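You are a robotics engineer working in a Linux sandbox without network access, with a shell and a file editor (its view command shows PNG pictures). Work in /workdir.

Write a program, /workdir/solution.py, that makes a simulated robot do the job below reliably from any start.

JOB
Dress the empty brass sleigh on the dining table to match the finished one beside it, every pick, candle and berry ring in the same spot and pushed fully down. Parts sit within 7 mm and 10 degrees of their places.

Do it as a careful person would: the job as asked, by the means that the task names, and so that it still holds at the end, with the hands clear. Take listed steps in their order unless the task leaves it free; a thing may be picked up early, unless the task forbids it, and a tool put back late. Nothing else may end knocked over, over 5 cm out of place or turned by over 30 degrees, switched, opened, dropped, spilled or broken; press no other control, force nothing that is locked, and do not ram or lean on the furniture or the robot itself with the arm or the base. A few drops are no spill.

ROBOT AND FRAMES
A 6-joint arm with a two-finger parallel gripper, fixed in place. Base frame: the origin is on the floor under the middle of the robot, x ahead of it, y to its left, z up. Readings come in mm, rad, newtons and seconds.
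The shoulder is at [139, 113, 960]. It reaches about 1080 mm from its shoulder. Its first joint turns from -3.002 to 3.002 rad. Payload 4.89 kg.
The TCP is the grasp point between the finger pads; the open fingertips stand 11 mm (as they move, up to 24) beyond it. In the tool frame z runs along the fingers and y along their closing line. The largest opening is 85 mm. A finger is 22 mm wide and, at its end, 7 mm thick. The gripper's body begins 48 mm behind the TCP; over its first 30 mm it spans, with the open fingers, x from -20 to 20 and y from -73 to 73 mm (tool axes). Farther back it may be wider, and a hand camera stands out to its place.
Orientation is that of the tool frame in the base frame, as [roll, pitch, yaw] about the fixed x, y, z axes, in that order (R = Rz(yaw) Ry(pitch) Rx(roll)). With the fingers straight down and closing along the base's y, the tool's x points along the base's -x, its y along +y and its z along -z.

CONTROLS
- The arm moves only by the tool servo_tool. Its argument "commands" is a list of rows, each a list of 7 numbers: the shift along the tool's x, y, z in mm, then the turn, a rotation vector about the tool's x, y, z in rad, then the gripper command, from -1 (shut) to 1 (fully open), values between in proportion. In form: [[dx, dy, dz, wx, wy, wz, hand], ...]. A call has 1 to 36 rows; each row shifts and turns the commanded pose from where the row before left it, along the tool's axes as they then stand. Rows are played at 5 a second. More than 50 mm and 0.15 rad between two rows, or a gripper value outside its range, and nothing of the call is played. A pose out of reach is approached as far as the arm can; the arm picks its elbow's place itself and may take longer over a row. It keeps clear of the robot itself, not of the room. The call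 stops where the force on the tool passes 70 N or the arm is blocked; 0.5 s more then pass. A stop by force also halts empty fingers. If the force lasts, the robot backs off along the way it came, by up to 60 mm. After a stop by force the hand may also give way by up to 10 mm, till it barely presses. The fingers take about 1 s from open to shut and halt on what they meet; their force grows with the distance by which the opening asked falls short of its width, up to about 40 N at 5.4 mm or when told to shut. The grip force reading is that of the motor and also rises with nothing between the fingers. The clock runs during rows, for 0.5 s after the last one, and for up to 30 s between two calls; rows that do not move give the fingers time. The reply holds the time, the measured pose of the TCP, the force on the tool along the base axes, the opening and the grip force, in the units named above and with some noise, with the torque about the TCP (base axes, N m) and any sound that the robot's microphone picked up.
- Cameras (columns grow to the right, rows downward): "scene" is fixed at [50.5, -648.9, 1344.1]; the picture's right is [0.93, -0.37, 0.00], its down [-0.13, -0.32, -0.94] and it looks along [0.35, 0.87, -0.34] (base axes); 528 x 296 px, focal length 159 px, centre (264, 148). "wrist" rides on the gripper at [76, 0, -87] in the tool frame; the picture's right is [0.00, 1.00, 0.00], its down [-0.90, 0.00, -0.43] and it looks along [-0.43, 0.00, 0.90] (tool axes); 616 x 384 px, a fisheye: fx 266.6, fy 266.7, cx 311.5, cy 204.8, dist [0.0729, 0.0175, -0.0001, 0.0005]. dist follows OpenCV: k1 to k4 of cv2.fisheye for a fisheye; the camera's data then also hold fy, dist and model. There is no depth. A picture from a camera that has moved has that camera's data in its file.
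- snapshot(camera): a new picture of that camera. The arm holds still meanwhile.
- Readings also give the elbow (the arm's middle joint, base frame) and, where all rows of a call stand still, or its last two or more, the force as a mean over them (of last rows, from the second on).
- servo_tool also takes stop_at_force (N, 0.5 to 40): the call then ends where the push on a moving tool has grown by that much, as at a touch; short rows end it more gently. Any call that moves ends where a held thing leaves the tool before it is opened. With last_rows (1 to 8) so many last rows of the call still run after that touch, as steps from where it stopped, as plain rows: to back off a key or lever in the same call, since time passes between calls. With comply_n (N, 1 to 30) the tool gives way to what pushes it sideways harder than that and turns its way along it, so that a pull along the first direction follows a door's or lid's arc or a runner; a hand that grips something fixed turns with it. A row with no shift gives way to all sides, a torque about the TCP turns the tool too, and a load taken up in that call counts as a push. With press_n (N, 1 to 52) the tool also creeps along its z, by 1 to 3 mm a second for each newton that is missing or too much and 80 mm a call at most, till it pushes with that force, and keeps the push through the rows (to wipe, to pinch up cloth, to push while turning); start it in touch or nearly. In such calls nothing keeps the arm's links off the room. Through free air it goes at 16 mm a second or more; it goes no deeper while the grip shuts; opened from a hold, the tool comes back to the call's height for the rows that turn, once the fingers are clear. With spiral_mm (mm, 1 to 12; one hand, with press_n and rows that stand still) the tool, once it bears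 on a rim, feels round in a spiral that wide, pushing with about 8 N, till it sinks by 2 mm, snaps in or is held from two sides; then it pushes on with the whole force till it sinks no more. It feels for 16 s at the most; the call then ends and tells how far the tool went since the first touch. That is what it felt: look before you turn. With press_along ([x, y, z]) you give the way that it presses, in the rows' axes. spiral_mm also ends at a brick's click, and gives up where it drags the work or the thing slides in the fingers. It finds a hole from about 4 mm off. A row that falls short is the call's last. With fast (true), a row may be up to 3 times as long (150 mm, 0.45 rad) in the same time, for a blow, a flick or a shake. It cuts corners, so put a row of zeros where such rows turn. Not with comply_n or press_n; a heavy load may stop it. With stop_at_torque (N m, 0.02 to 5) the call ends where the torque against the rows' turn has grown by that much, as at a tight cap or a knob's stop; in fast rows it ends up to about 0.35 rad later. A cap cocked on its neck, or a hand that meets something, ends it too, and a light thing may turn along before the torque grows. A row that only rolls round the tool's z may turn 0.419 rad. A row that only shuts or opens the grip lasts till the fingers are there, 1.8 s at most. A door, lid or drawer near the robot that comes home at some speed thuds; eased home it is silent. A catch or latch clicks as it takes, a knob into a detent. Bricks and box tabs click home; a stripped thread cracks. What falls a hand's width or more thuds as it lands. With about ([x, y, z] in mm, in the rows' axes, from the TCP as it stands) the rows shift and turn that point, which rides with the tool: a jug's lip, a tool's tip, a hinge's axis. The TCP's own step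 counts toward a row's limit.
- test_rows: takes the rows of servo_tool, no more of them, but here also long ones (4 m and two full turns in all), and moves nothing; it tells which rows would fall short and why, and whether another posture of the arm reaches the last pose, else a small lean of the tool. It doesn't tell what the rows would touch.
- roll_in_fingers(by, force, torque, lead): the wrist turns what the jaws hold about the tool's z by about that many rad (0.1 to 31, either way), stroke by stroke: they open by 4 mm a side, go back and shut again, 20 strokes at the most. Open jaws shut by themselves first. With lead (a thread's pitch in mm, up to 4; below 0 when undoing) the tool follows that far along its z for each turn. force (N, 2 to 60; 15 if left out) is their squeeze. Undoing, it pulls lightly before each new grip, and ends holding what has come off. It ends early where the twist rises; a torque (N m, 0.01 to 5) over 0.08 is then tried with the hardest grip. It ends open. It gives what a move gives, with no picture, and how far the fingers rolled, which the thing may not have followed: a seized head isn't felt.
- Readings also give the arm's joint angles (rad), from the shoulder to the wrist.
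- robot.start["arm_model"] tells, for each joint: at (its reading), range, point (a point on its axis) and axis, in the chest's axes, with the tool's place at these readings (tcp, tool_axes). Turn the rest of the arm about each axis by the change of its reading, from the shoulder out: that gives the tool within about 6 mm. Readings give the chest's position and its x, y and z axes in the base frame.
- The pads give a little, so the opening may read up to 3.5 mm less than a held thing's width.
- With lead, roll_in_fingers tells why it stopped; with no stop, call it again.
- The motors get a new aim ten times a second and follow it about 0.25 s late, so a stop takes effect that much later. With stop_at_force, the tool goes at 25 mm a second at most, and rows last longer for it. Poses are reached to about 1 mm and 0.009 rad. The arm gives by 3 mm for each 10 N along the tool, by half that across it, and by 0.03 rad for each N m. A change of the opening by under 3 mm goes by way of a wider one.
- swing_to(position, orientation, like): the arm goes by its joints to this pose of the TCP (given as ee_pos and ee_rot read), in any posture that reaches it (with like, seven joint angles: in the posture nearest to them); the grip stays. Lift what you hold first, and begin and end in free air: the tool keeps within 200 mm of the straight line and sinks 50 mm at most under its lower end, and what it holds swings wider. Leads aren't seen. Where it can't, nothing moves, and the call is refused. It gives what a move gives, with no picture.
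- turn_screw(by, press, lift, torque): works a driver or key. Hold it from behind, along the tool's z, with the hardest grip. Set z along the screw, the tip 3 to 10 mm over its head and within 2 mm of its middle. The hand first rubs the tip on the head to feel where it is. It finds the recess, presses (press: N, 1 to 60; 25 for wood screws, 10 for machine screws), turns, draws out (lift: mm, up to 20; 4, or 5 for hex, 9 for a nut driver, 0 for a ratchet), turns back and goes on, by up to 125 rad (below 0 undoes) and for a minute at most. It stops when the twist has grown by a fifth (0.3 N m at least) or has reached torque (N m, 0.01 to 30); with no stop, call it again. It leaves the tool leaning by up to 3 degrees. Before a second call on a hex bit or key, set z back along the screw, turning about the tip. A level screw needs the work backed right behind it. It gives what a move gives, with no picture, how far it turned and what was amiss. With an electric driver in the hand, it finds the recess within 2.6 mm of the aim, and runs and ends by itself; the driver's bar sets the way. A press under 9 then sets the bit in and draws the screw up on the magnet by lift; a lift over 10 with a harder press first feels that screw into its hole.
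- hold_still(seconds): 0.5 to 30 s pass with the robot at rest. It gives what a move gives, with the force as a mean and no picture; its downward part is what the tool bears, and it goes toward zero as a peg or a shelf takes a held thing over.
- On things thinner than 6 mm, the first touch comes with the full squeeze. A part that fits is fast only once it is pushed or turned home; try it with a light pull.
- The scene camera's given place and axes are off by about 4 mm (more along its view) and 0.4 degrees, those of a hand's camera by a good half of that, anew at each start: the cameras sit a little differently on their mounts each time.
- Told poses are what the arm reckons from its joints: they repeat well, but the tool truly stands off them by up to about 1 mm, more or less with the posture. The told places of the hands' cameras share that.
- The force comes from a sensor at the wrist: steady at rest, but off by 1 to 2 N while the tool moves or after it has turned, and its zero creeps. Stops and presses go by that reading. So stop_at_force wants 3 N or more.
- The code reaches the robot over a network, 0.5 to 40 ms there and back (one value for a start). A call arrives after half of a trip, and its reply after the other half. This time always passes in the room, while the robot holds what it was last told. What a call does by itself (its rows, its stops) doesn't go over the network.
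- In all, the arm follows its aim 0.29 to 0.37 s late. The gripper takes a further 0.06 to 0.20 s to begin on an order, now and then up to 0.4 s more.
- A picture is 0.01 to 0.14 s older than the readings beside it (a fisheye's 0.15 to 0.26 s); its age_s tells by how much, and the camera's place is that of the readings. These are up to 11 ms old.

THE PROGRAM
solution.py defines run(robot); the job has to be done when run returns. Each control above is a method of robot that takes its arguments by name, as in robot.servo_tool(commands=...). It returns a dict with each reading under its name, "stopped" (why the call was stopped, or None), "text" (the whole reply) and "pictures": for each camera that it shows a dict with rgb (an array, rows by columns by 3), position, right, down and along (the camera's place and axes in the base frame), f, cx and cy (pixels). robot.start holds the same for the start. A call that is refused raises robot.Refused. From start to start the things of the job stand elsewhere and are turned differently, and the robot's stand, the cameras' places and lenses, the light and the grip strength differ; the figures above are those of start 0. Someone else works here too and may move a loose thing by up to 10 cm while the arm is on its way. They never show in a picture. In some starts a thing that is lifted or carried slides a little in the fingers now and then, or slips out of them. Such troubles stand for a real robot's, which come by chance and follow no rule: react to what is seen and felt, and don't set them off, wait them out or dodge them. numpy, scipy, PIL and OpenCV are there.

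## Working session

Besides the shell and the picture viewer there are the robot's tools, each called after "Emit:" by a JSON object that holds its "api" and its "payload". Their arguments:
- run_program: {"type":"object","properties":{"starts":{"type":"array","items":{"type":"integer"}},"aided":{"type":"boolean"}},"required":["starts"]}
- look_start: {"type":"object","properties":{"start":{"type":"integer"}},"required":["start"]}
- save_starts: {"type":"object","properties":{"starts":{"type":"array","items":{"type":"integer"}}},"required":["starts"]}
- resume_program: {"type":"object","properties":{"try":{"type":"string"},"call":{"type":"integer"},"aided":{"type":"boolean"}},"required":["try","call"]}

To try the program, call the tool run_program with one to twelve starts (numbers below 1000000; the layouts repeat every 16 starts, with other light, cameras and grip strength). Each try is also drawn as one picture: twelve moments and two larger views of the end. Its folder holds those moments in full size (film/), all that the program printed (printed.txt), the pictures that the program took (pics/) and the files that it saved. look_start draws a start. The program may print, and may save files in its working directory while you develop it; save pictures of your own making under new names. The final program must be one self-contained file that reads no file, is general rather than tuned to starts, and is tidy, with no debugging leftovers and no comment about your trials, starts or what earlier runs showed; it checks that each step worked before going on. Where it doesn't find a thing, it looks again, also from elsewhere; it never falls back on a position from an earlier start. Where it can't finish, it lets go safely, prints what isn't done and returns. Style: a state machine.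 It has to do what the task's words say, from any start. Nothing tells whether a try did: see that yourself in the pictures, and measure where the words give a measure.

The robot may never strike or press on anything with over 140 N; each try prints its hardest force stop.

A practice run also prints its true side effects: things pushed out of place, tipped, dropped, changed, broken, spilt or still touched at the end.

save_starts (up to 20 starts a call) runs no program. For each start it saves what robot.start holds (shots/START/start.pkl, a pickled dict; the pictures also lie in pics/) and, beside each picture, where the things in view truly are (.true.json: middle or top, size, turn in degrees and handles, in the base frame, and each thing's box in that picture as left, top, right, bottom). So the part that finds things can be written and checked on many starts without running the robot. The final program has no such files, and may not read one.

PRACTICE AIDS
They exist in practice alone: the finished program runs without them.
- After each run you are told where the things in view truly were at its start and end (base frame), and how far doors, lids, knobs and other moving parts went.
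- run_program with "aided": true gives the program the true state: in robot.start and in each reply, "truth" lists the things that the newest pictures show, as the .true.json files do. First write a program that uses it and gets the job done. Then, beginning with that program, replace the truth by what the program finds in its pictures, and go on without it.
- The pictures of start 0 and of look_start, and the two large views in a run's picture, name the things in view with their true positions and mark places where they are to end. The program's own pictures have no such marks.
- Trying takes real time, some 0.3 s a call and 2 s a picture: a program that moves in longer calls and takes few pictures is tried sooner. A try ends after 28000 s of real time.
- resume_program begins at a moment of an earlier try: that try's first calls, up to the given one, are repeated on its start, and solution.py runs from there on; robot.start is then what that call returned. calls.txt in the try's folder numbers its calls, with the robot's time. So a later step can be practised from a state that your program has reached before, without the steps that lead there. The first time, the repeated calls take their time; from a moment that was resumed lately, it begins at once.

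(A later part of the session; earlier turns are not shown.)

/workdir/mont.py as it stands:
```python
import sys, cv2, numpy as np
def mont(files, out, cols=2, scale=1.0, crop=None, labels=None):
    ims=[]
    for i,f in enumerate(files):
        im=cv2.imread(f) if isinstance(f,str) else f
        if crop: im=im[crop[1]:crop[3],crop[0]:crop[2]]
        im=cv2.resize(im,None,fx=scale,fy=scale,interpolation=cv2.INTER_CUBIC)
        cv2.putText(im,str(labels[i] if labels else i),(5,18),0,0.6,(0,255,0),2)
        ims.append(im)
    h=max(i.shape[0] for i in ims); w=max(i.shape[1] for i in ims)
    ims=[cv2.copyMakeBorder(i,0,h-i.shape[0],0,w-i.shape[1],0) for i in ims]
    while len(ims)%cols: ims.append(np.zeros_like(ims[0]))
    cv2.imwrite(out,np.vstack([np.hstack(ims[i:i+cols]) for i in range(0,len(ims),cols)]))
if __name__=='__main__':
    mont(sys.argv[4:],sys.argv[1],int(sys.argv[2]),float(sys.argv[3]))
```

View /workdir/runs/003_start0/film.png

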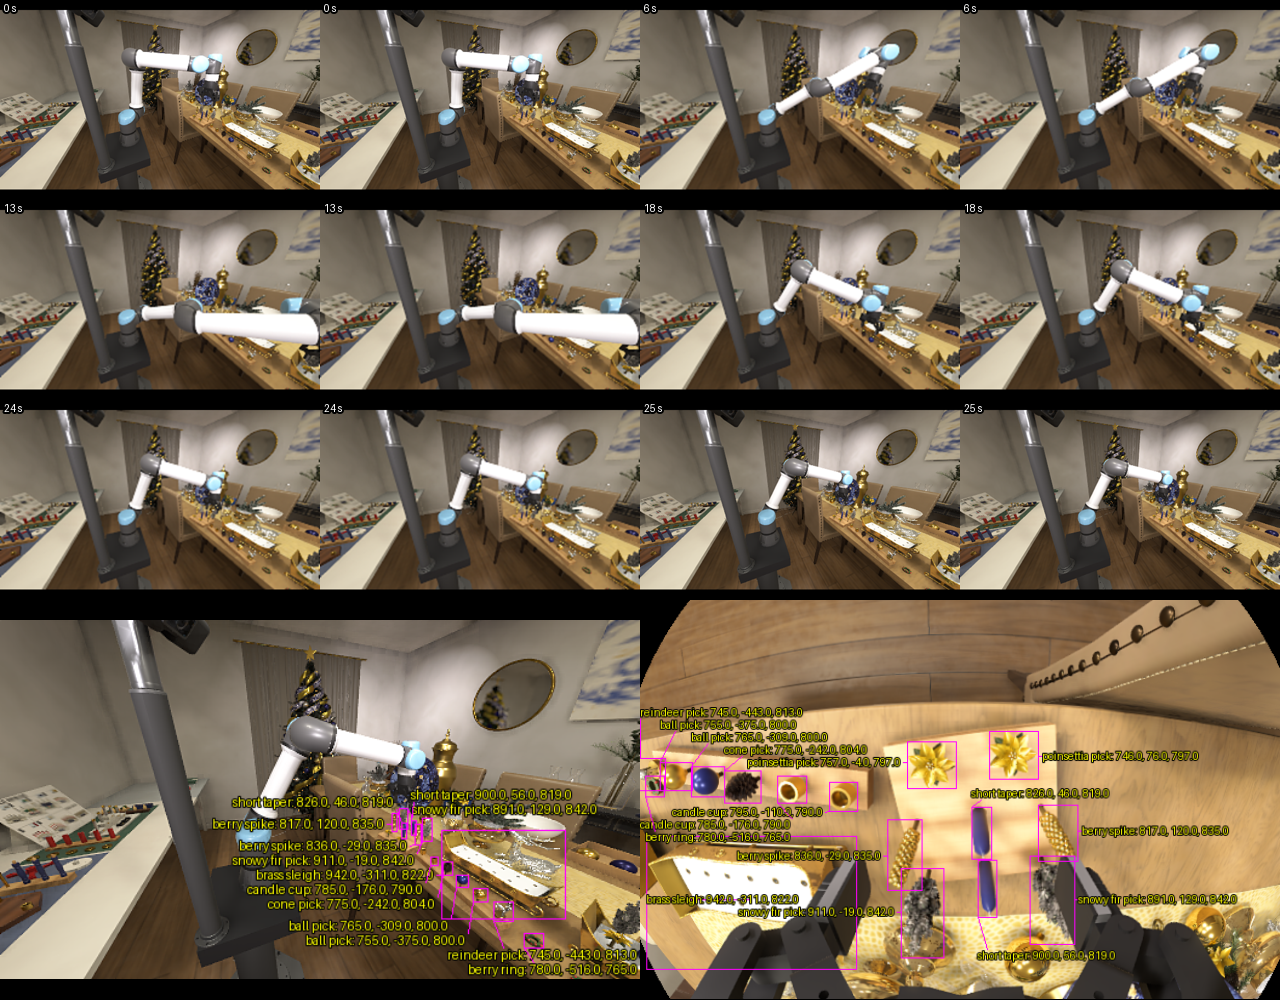

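View /workdir/v/a.png

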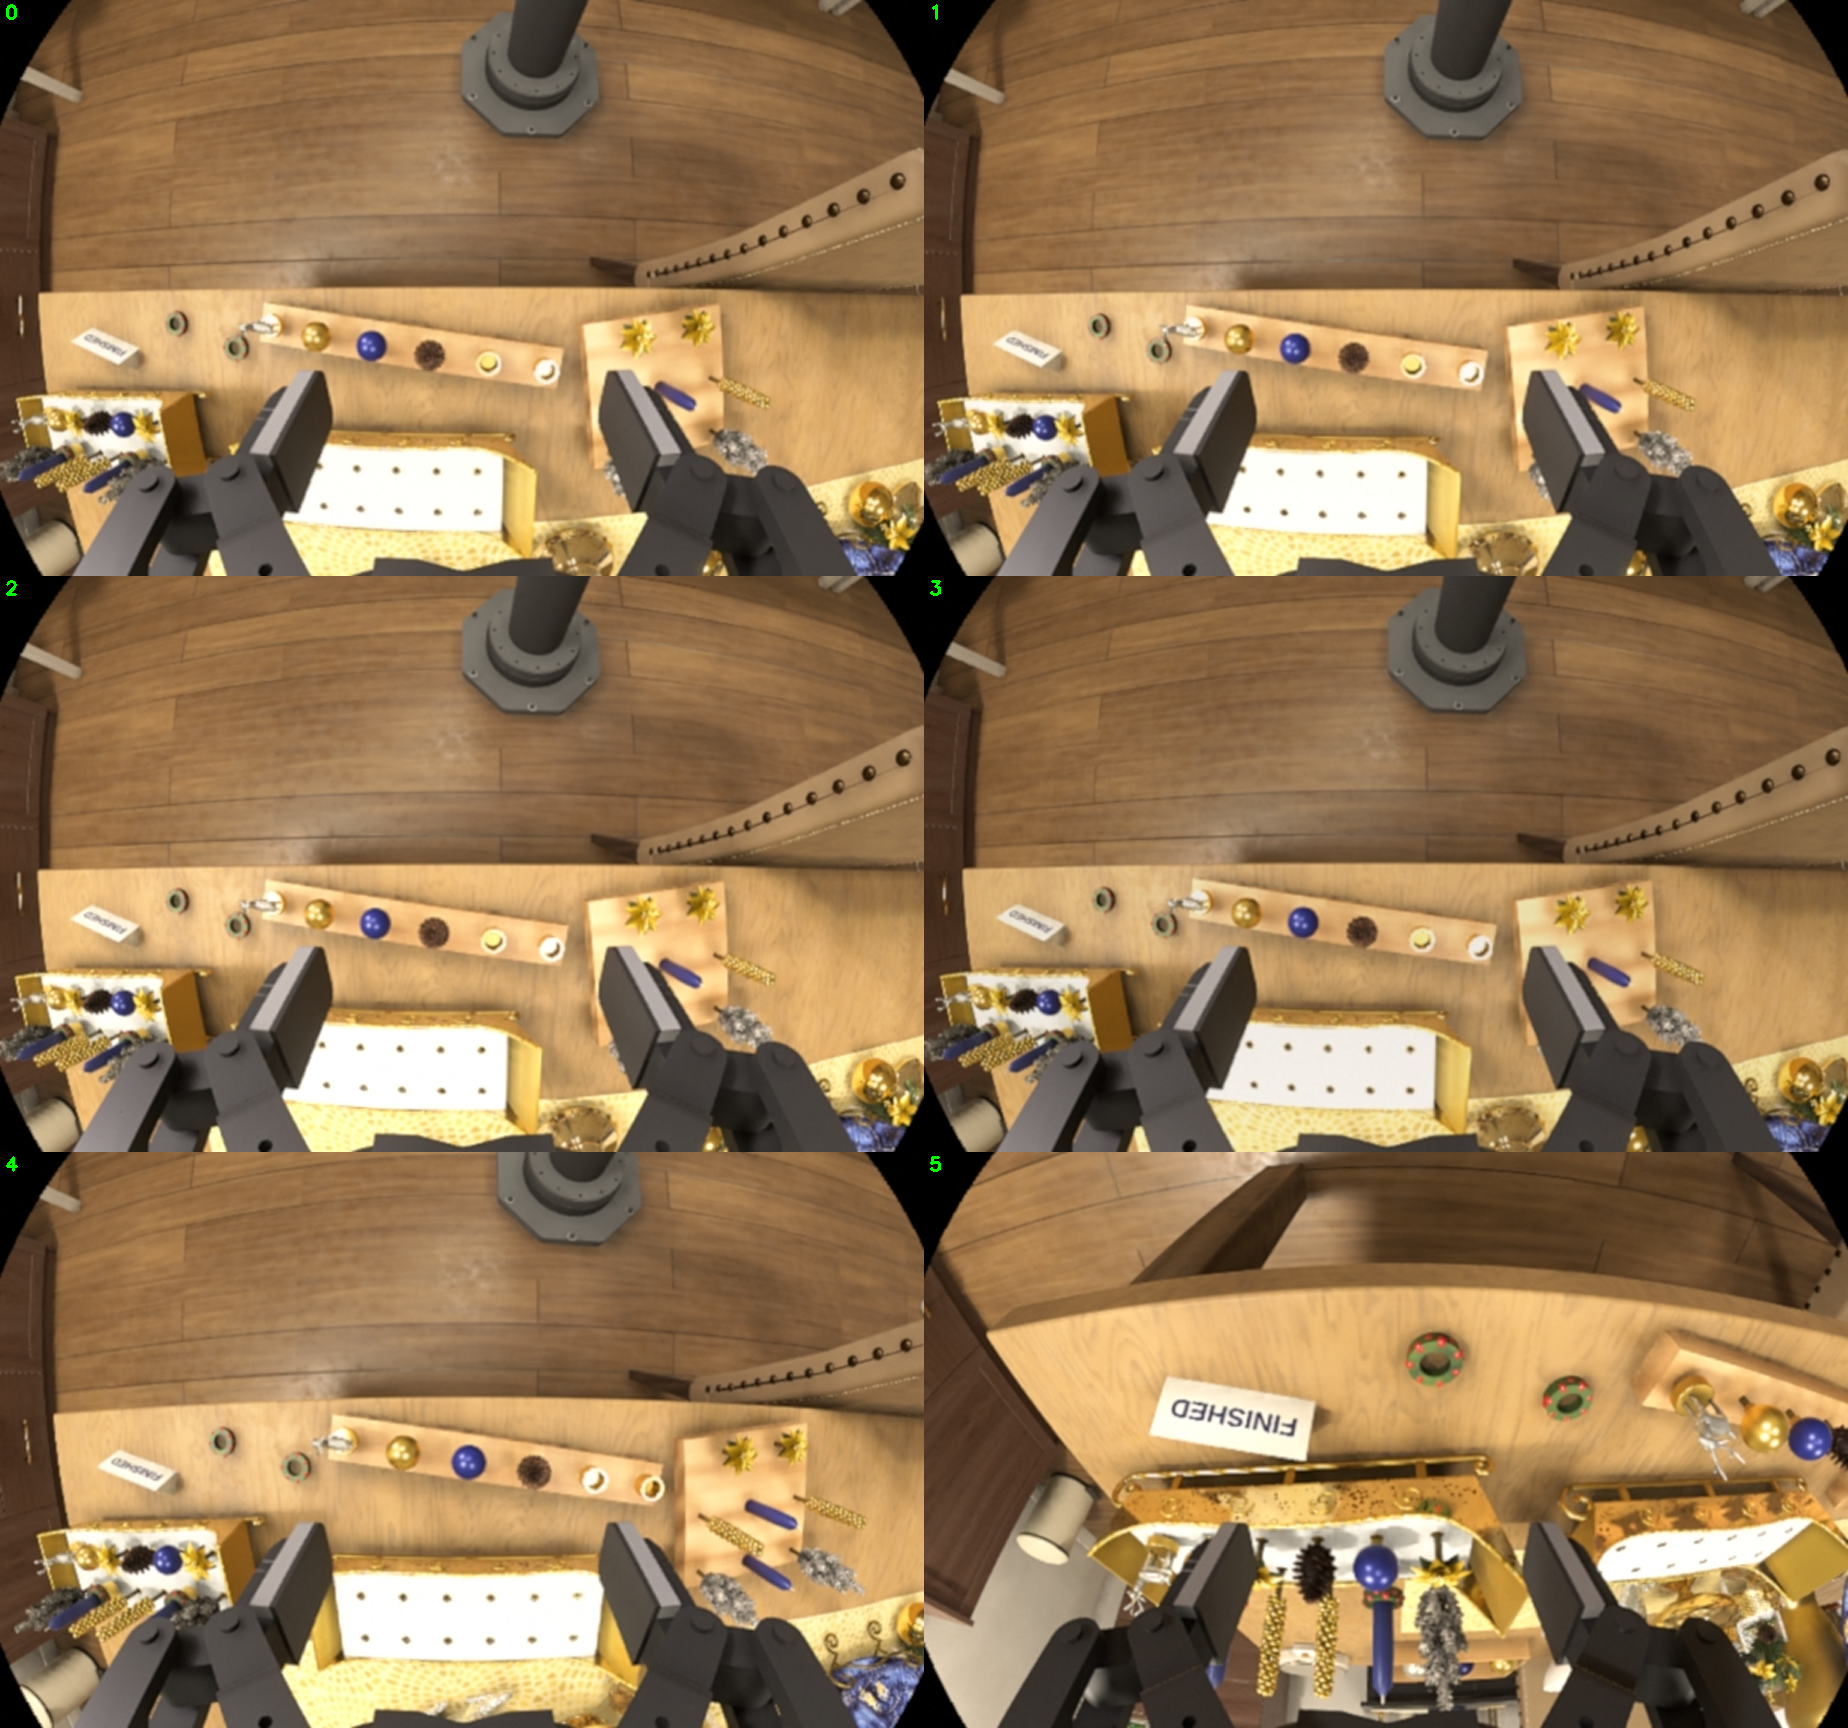

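View /workdir/v/b.png

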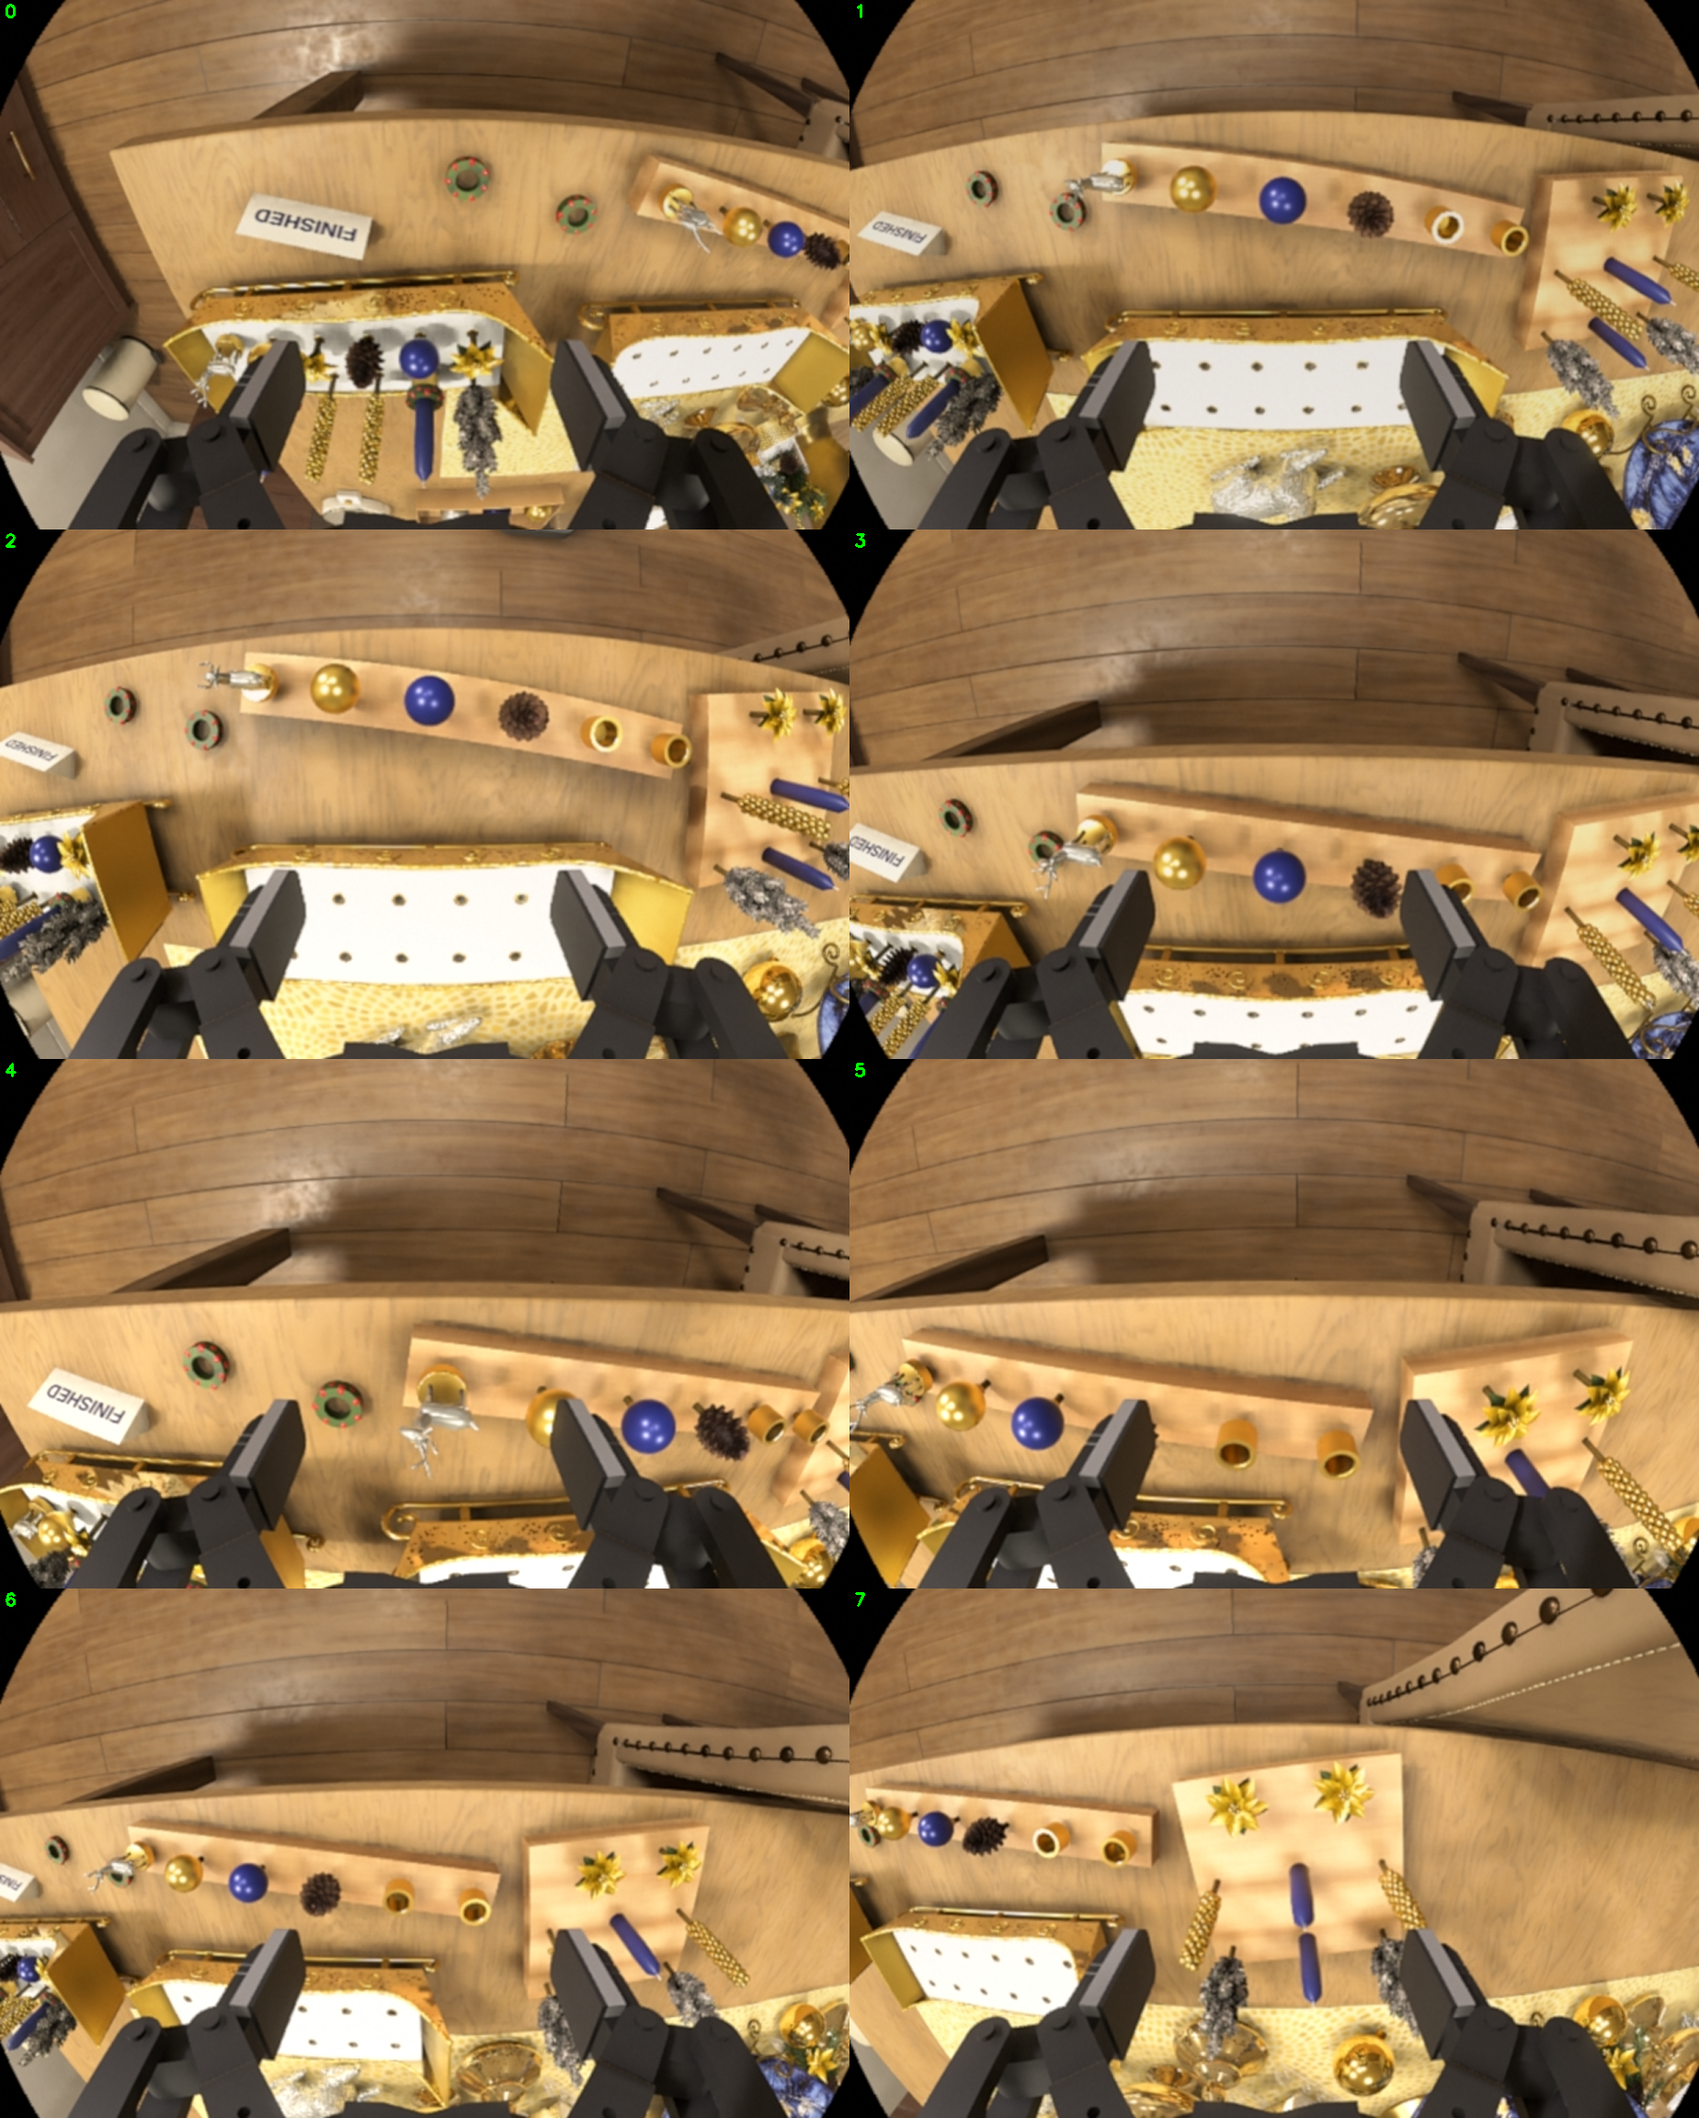

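```bash
cd /workdir; python3 -c "
from mont import *
import cv2
print(cv2.imread('runs/003_start0/film/06_18s.png').shape)
mont([f'shots/{i}/pics/000_scene.png' for i in range(16)],'v/a.png',3,1.2)
"
python3 - <<'E'
import pickle,numpy as np
for s in range(16):
    d=pickle.load(open(f'/workdir/shots/{s}/start.pkl','rb'))
    print(s,d['chest position'],d['arm_model']['point'][0],d['joint angles'],d['pictures']['scene']['f'],d['pictures']['wrist']['dist'],d['pictures']['wrist']['cx'])
E
```

```text
(400, 640, 3)
0 [-0.0, 0.0, 960.0] [60.0, 0.0, 0.0] [-0.613, 0.117, 0.0, 1.548, 1.665, 1.571, -0.611] 158.7 [ 0.0729  0.0175 -0.0001  0.0005] 311.5
1 [-0.1, -0.1, 960.0] [60.0, 0.0, 0.0] [-0.728, 0.026, 0.0, 1.649, 1.676, 1.571, -0.73] 158.7 [ 0.0729  0.0175 -0.0001  0.0005] 311.5
2 [-0.1, -0.0, 960.2] [60.0, 0.0, 0.0] [-0.295, 0.08, 0.0, 1.506, 1.587, 1.571, -0.295] 181.9 [ 0.0729  0.0175 -0.0001  0.0005] 311.5
3 [0.0, -0.1, 960.0] [60.0, 0.0, 0.0] [-0.459, 0.089, 0.0, 1.496, 1.583, 1.569, -0.461] 202.8 [ 0.0729  0.0175 -0.0001  0.0005] 311.5
4 [0.0, 0.1, 960.1] [60.0, 0.0, 0.0] [-1.358, -0.173, 0.0, 1.74, 1.567, 1.571, -1.358] 194.0 [ 0.0729  0.0175 -0.0001  0.0005] 311.5
5 [-0.1, 0.2, 960.2] [60.0, 0.0, 0.0] [-0.072, -0.166, 0.0, 1.817, 1.649, 1.571, -0.073] 195.0 [ 0.0729  0.0175 -0.0001  0.0005] 311.5
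6 [0.1, 0.0, 960.0] [60.0, 0.0, 0.0] [-0.284, 0.051, 0.0, 1.543, 1.593, 1.571, -0.283] 295.3 [ 0.0729  0.0175 -0.0001  0.0005] 311.5
7 [0.0, -0.1, 960.0] [60.0, 0.0, 0.0] [0.152, -0.005, 0.0, 1.689, 1.684, 1.571, 0.154] 158.7 [ 0.0729  0.0175 -0.0001  0.0005] 311.5
8 [0.1, 0.1, 959.9] [60.0, 0.0, 0.0] [-1.096, -0.182, 0.0, 1.913, 1.733, 1.573, -1.096] 205.4 [ 0.0729  0.0175 -0.0001  0.0005] 311.5
9 [0.1, -0.0, 960.0] [60.0, 0.0, 0.0] [0.155, -0.003, 0.0, 1.705, 1.702, 1.571, 0.155] 213.0 [ 0.0729  0.0175 -0.0001  0.0005] 311.5
10 [-0.0, -0.0, 959.9] [60.0, 0.0, 0.0] [-1.37, 0.096, 0.0, 1.696, 1.791, 1.571, -1.37] 406.6 [ 0.0729  0.0175 -0.0001  0.0005] 311.5
11 [-0.1, -0.0, 959.9] [60.0, 0.0, 0.0] [0.042, 0.155, 0.0, 1.435, 1.59, 1.571, 0.042] 189.8 [ 0.0729  0.0175 -0.0001  0.0005] 311.5
12 [-0.2, 0.1, 959.9] [60.0, 0.0, 0.0] [-0.984, -0.229, 0.0, 1.773, 1.545, 1.571, -0.986] 238.6 [ 0.0729  0.0175 -0.0001  0.0005] 311.5
13 [-0.3, -0.1, 960.0] [60.0, 0.0, 0.0] [-1.089, 0.199, 0.0, 1.546, 1.744, 1.571, -1.091] 195.3 [ 0.0729  0.0175 -0.0001  0.0005] 311.5
14 [0.0, 0.1, 960.1] [60.0, 0.0, 0.0] [-0.78, -0.295, 0.0, 1.904, 1.609, 1.571, -0.78] 205.2 [ 0.0729  0.0175 -0.0001  0.0005] 311.5
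15 [-0.1, 0.1, 960.0] [60.0, 0.0, 0.0] [-0.864, 0.0, 0.0, 1.585, 1.585, 1.571, -0.864] 313.2 [ 0.0729  0.0175 -0.0001  0.0005] 311.5
```

View /workdir/v/a.png

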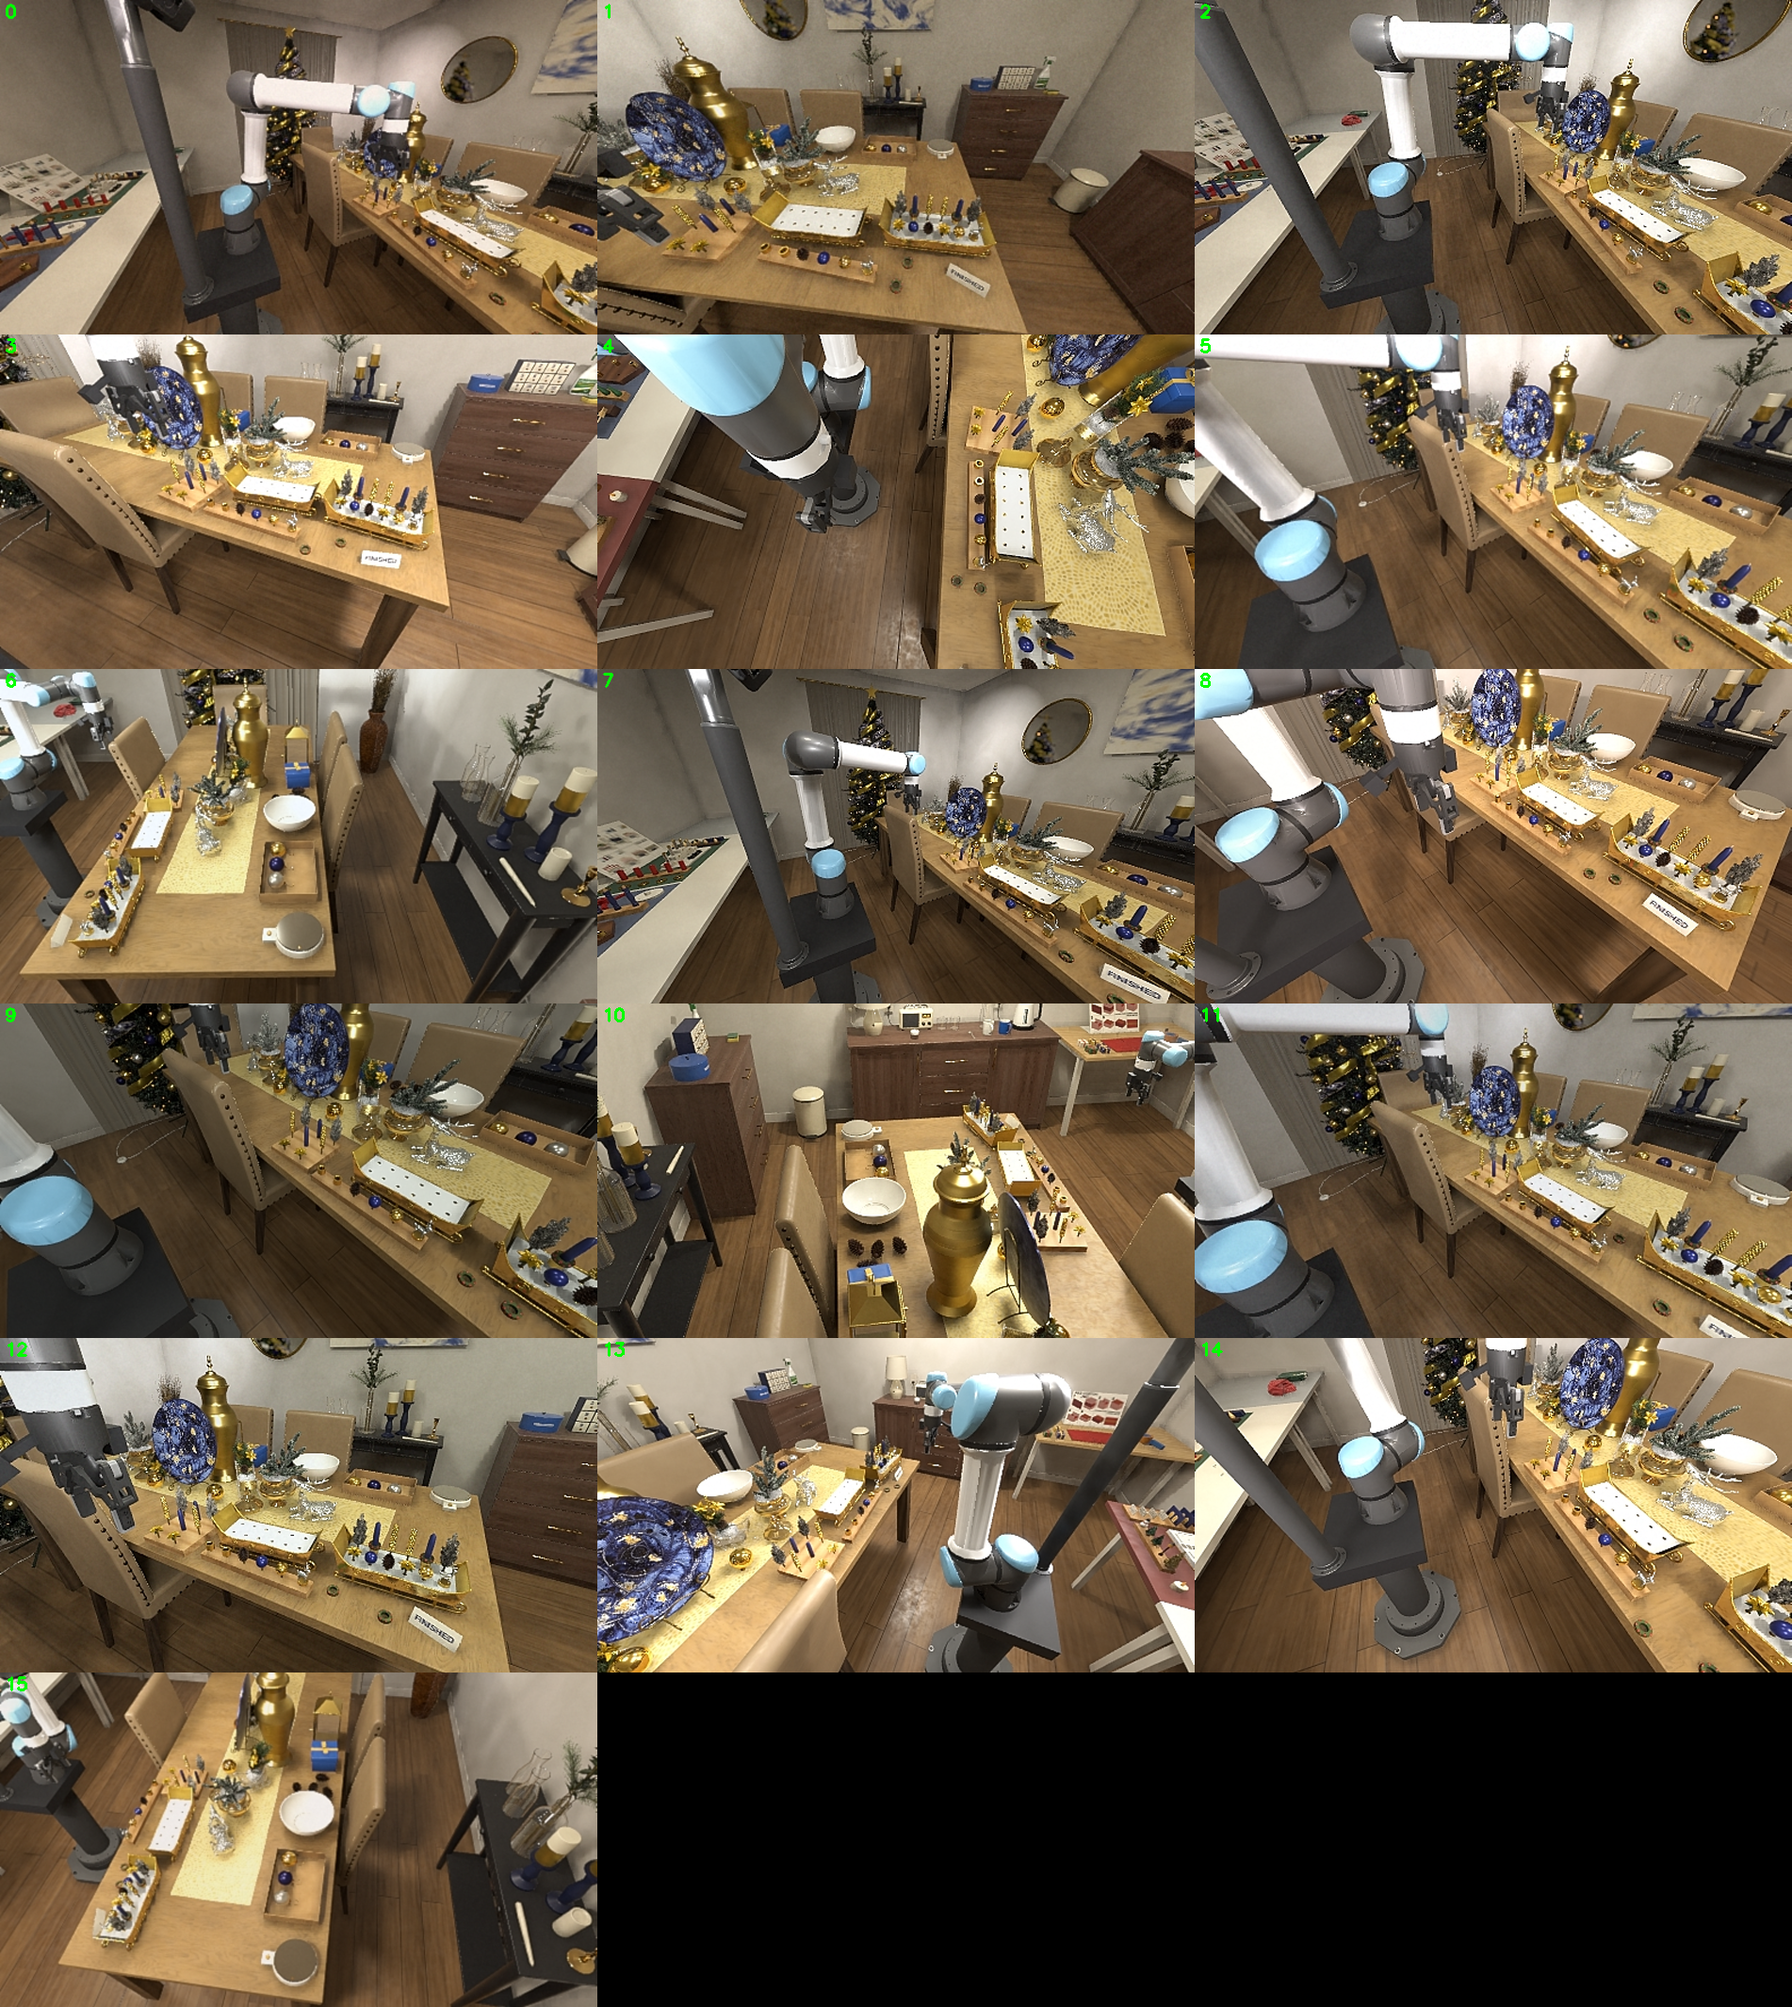

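```bash
cd /workdir; python3 -c "
from mont import *
import cv2
L=lambda i:cv2.imread(f'shots/{i}/pics/000_scene.png')
mont([L(8)[0:170,120:270],L(12)[20:190,0:150],L(3)[0:170,40:190],L(2)[20:190,240:390],L(14)[0:170,200:350],L(4)[40:210,90:240]],'v/a.png',3,4)
"
```

```text
(no output)
```

View /workdir/v/a.png

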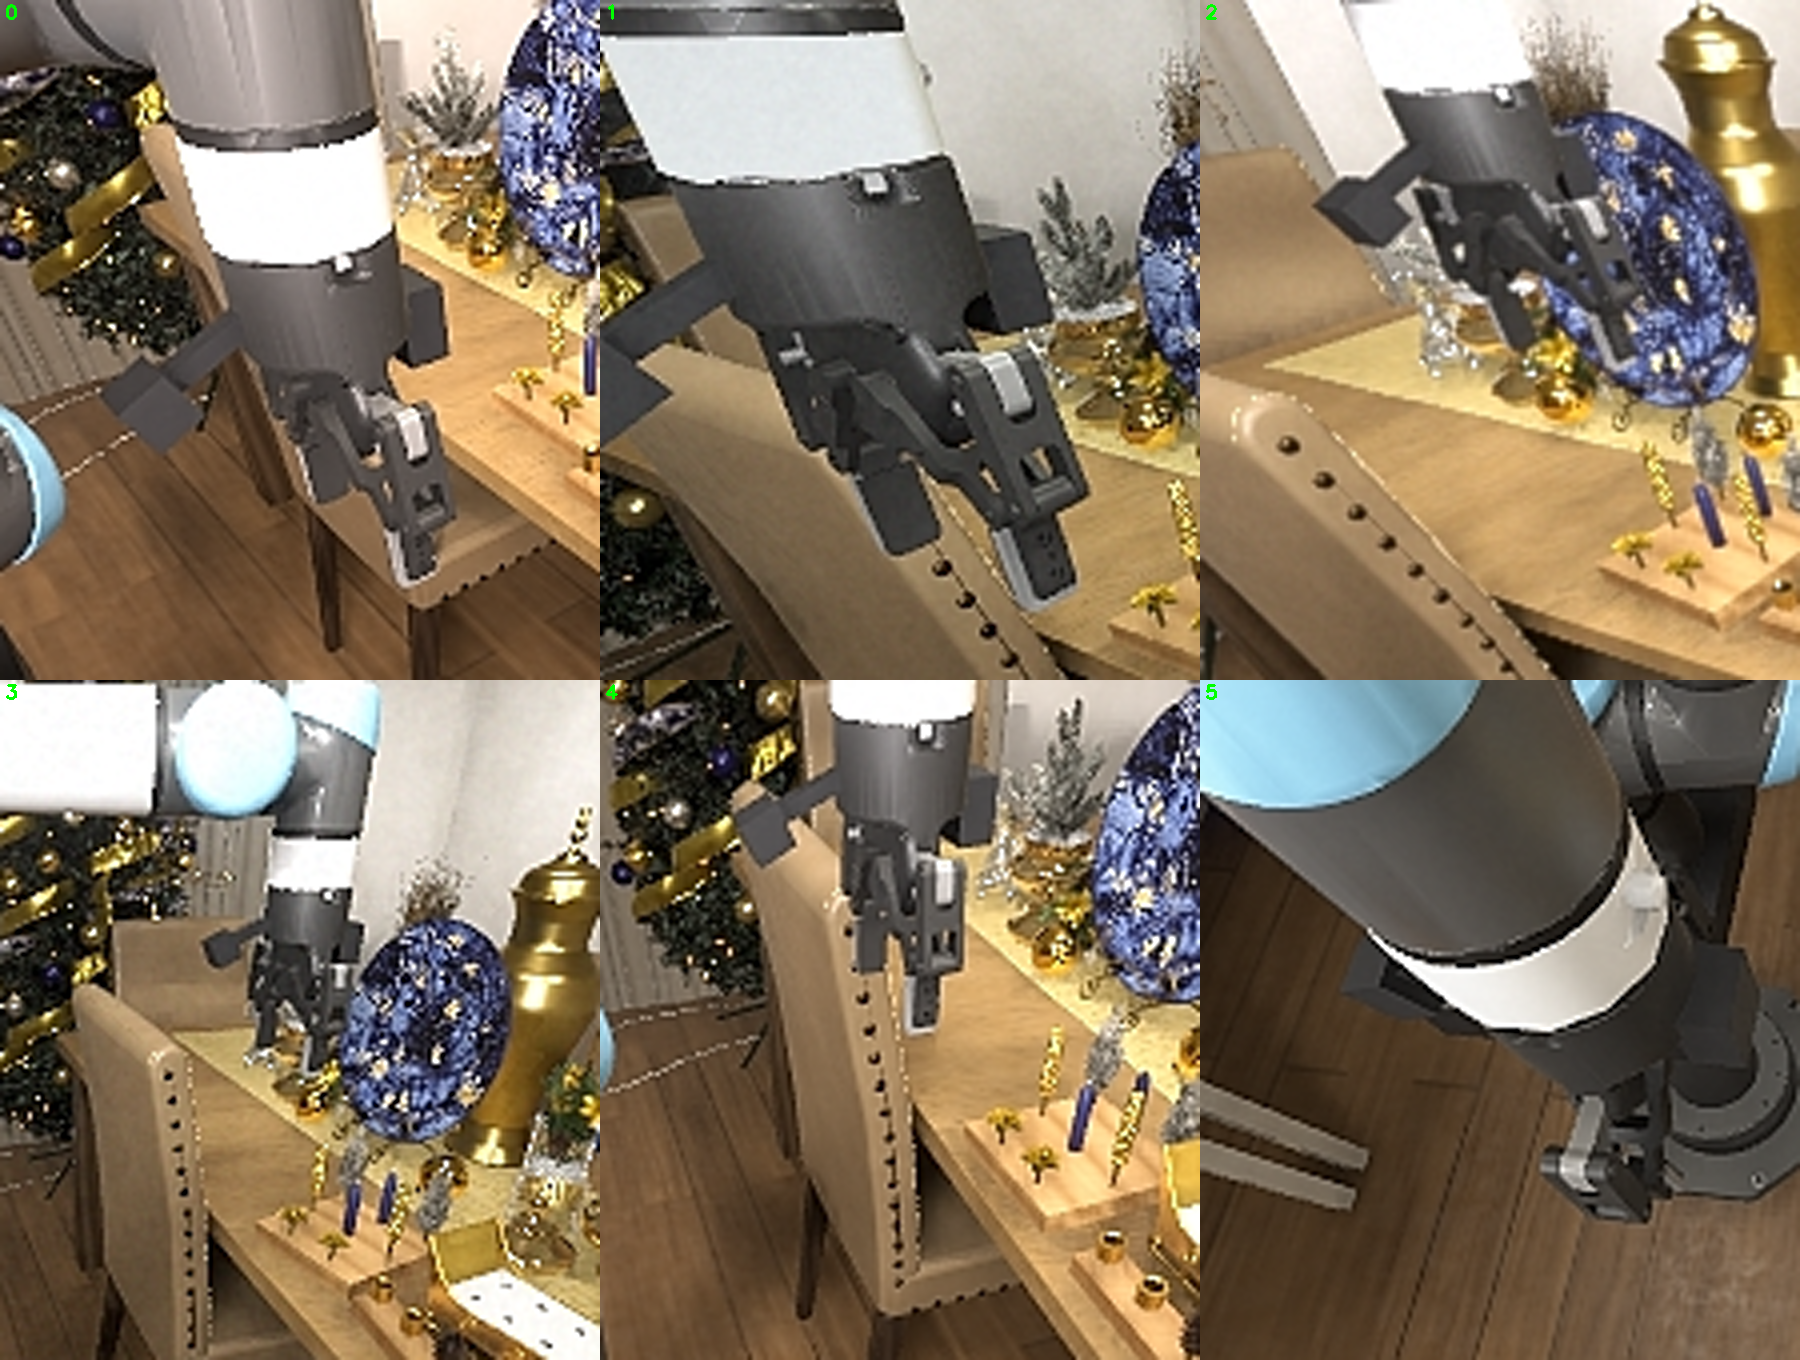

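```bash
cd /workdir; cat > geo.py <<'E'
import numpy as np, cv2, json, pickle, glob
from scipy.spatial.transform import Rotation as Rot
class Cam:
    def __init__(s,d,rgb=None):
        s.rgb=d.get('rgb') if rgb is None else rgb
        s.p=np.array(d['position'],float); s.R=np.array([d['right'],d['down'],d['along']],float)
        u,_,vt=np.linalg.svd(s.R); s.R=u@vt
        s.f=d['f']; s.fy=d.get('fy',s.f); s.cx=d['cx']; s.cy=d['cy']; s.k=d.get('dist')
    def proj(s,P):
        c=(np.asarray(P,float)-s.p)@s.R.T
        if s.k is None: return np.stack([s.cx+s.f*c[...,0]/c[...,2],s.cy+s.fy*c[...,1]/c[...,2]],-1)
        r=np.hypot(c[...,0],c[...,1])+1e-9; t=np.arctan2(r,c[...,2]); t2=t*t;k=s.k
        d=t*(1+t2*(k[0]+t2*(k[1]+t2*(k[2]+t2*k[3]))))/r
        return np.stack([s.cx+s.f*d*c[...,0],s.cy+s.fy*d*c[...,1]],-1)
    def ray(s,uv):
        uv=np.asarray(uv,float); x=(uv[...,0]-s.cx)/s.f; y=(uv[...,1]-s.cy)/s.fy
        if s.k is None:
            v=np.stack([x,y,np.ones_like(x)],-1); v/=np.linalg.norm(v,axis=-1,keepdims=True); return v@s.R
        d=np.hypot(x,y)+1e-9; t=d.copy(); k=s.k
        for _ in range(8):
            t2=t*t; t=t-(t*(1+t2*(k[0]+t2*(k[1]+t2*(k[2]+t2*k[3]))))-d)/(1+t2*(3*k[0]+t2*(5*k[1]+t2*(7*k[2]+9*t2*k[3]))))
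        return np.stack([np.sin(t)*x/d,np.sin(t)*y/d,np.cos(t)],-1)@s.R
    def onz(s,uv,z):
        r=s.ray(uv); return s.p+r*((z-s.p[2])/r[...,2])[...,None]
    def warp(s,P):
        uv=s.proj(P).astype(np.float32)
        return cv2.remap(s.rgb,uv[...,0],uv[...,1],cv2.INTER_CUBIC)
    def top(s,x0,x1,y0,y1,z,res=1.):
        X,Y=np.meshgrid(np.arange(x0,x1,res),np.arange(y0,y1,res),indexing='ij')
        return s.warp(np.stack([X,Y,np.full_like(X,z)],-1))
def load(png):
    return Cam(json.load(open(png[:-4]+'.json')),cv2.imread(png)[...,::-1].copy())
def tri(cams,uvs):
    A=np.zeros((3,3));b=np.zeros(3)
    for c,uv in zip(cams,uvs):
        r=c.ray(uv); M=np.eye(3)-np.outer(r,r); A+=M; b+=M@c.p
    return np.linalg.solve(A,b)
DOWN=np.diag([-1.,1,-1])
def orient(yaw=0,tilt=0):
    return Rot.from_euler('z',yaw,degrees=True).as_matrix()@Rot.from_euler('y',-tilt,degrees=True).as_matrix()@DOWN
def arm(p,R):
    a=R[:,2]; W=np.array(p)-242*a; B=np.array([60,0,960.]); d=W-B
    q1=np.arctan2(d[1],d[0])-np.arcsin(134/np.hypot(d[0],d[1])); u=np.array([np.cos(q1),np.sin(q1),0]); v=np.array([-u[1],u[0],0])
    e=np.cross(a,v); e/=np.linalg.norm(e); W1=W-100*e
    r,h=(W1-B)@u,(W1-B)[2]; D=np.hypot(r,h)
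    al=np.arctan2(h,r)+np.arccos(np.clip((425**2+D*D-392**2)/(2*425*D),-1,1))
    return dict(D=D,q1=q1,W=W,W1=W1,W0=W1-127*v,elbow=B+425*(np.cos(al)*u+np.sin(al)*np.array([0,0,1]))+7*v)
E
python3 - <<'E'
from geo import *
S=pickle.load(open('runs/003_start0/survey.pkl','rb'))
print(S[0].keys())
cams=[Cam(s['pictures']['wrist']) for s in S]
def dots(c):
    g=c.rgb.min(2).astype(np.float32)
    bg=cv2.morphologyEx(g,cv2.MORPH_CLOSE,np.ones((13,13),np.uint8))
    m=((bg>200)&(g<bg*0.75)).astype(np.uint8)
    n,l,st,ce=cv2.connectedComponentsWithStats(m)
    return [ce[i] for i in range(1,n) if 4<=st[i,4]<100]
for z in (815,820,825,830,835):
  print(z)
  for i in (4,7,8,12):
    P=cams[i].onz(np.array(dots(cams[i])),z)
    P=P[(abs(P[:,0]-942)<35)&(abs(P[:,1]+311)<150)]
    P=P[np.lexsort((P[:,1],P[:,0]>942))]
    print(i,np.round(P[:,:2],1).tolist())
E
```

```text
dict_keys(['stopped', 'text', 'taken', 'truth', 'pictures'])
815
4 [[919.2, -432.2], [918.6, -383.2], [918.6, -334.1], [918.0, -285.1], [918.2, -235.9], [917.4, -186.5], [976.8, -431.9], [976.2, -382.8], [975.5, -333.5], [975.4, -284.4], [975.3, -235.2], [974.6, -185.9]]
7 [[922.3, -429.0], [921.3, -382.4], [920.6, -332.6], [920.4, -282.8], [920.3, -233.2]]
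8 [[916.4, -383.4], [916.1, -334.3], [916.1, -285.0], [916.1, -235.8], [974.8, -428.0], [973.5, -383.0], [973.0, -333.7], [972.8, -284.6], [972.8, -235.3]]
12 [[924.3, -439.7], [922.4, -289.8], [922.0, -240.0], [921.8, -190.6]]
820
4 [[916.4, -430.6], [915.9, -382.2], [915.9, -333.8], [915.3, -285.4], [915.4, -236.8], [914.7, -188.0], [973.3, -430.3], [972.7, -381.9], [972.0, -333.2], [972.0, -284.7], [971.8, -236.1], [971.2, -187.4]]
7 [[918.3, -426.8], [917.3, -381.1], [916.6, -332.2], [916.4, -283.3], [916.3, -234.6], [974.0, -428.9], [973.9, -379.9], [973.9, -331.5], [973.1, -282.6], [973.0, -233.9], [972.7, -187.6]]
8 [[913.7, -382.1], [913.4, -333.8], [913.5, -285.5], [913.4, -237.2], [971.0, -425.7], [969.8, -381.7], [969.2, -333.3], [969.1, -285.1], [969.1, -236.8]]
12 [[918.8, -434.4], [917.0, -287.2], [916.5, -238.3], [916.3, -189.9], [973.3, -287.3], [973.5, -238.6], [972.5, -189.5]]
825
4 [[913.7, -429.1], [913.1, -381.3], [913.1, -333.4], [912.5, -285.7], [912.7, -237.7], [911.9, -189.5], [969.8, -428.8], [969.3, -380.9], [968.6, -332.9], [968.5, -285.0], [968.4, -237.1], [967.8, -189.0]]
7 [[914.3, -424.6], [913.3, -379.7], [912.6, -331.7], [912.4, -283.8], [912.3, -236.0], [969.0, -426.7], [968.8, -378.6], [968.8, -331.0], [968.1, -283.1], [967.9, -235.3], [967.7, -189.8]]
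8 [[911.1, -380.7], [910.8, -333.4], [910.8, -286.0], [910.8, -238.7], [967.2, -423.5], [966.0, -380.3], [965.5, -332.8], [965.4, -285.6], [965.3, -238.2]]
12 [[913.3, -429.1], [911.5, -284.7], [911.0, -236.7], [910.8, -189.2], [966.7, -284.7], [966.9, -237.0], [966.0, -188.8]]
830
4 [[910.9, -427.5], [910.4, -380.4], [910.4, -333.1], [909.8, -286.0], [910.0, -238.6], [909.2, -191.0], [966.4, -427.2], [965.8, -380.0], [965.1, -332.6], [965.1, -285.3], [964.9, -238.0], [964.3, -190.5]]
7 [[910.3, -422.4], [909.3, -378.4], [908.6, -331.3], [908.4, -284.2], [908.4, -237.4], [963.9, -424.5], [963.8, -377.3], [963.8, -330.6], [963.1, -283.6], [962.9, -236.7], [962.7, -192.1]]
8 [[908.4, -379.3], [908.1, -332.9], [908.1, -286.5], [908.1, -240.1], [963.5, -421.3], [962.3, -378.9], [961.8, -332.4], [961.6, -286.1], [961.6, -239.7]]
12 [[907.8, -423.8], [960.2, -282.2], [960.4, -235.3], [959.5, -188.1]]
835
4 [[908.2, -426.0], [907.7, -379.4], [907.6, -332.8], [907.1, -286.3], [907.2, -239.5], [962.9, -425.7], [962.4, -379.1], [961.7, -332.3], [961.6, -285.6], [961.5, -238.9], [960.9, -192.0]]
7 [[958.9, -422.2], [958.7, -376.0], [958.7, -330.2], [958.0, -284.1], [957.9, -238.1], [957.6, -194.4]]
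8 [[959.7, -419.0], [958.5, -377.5], [958.0, -331.9], [957.9, -286.6], [957.9, -241.1]]
12 [[953.7, -279.6], [953.8, -233.7], [953.0, -187.3]]
```

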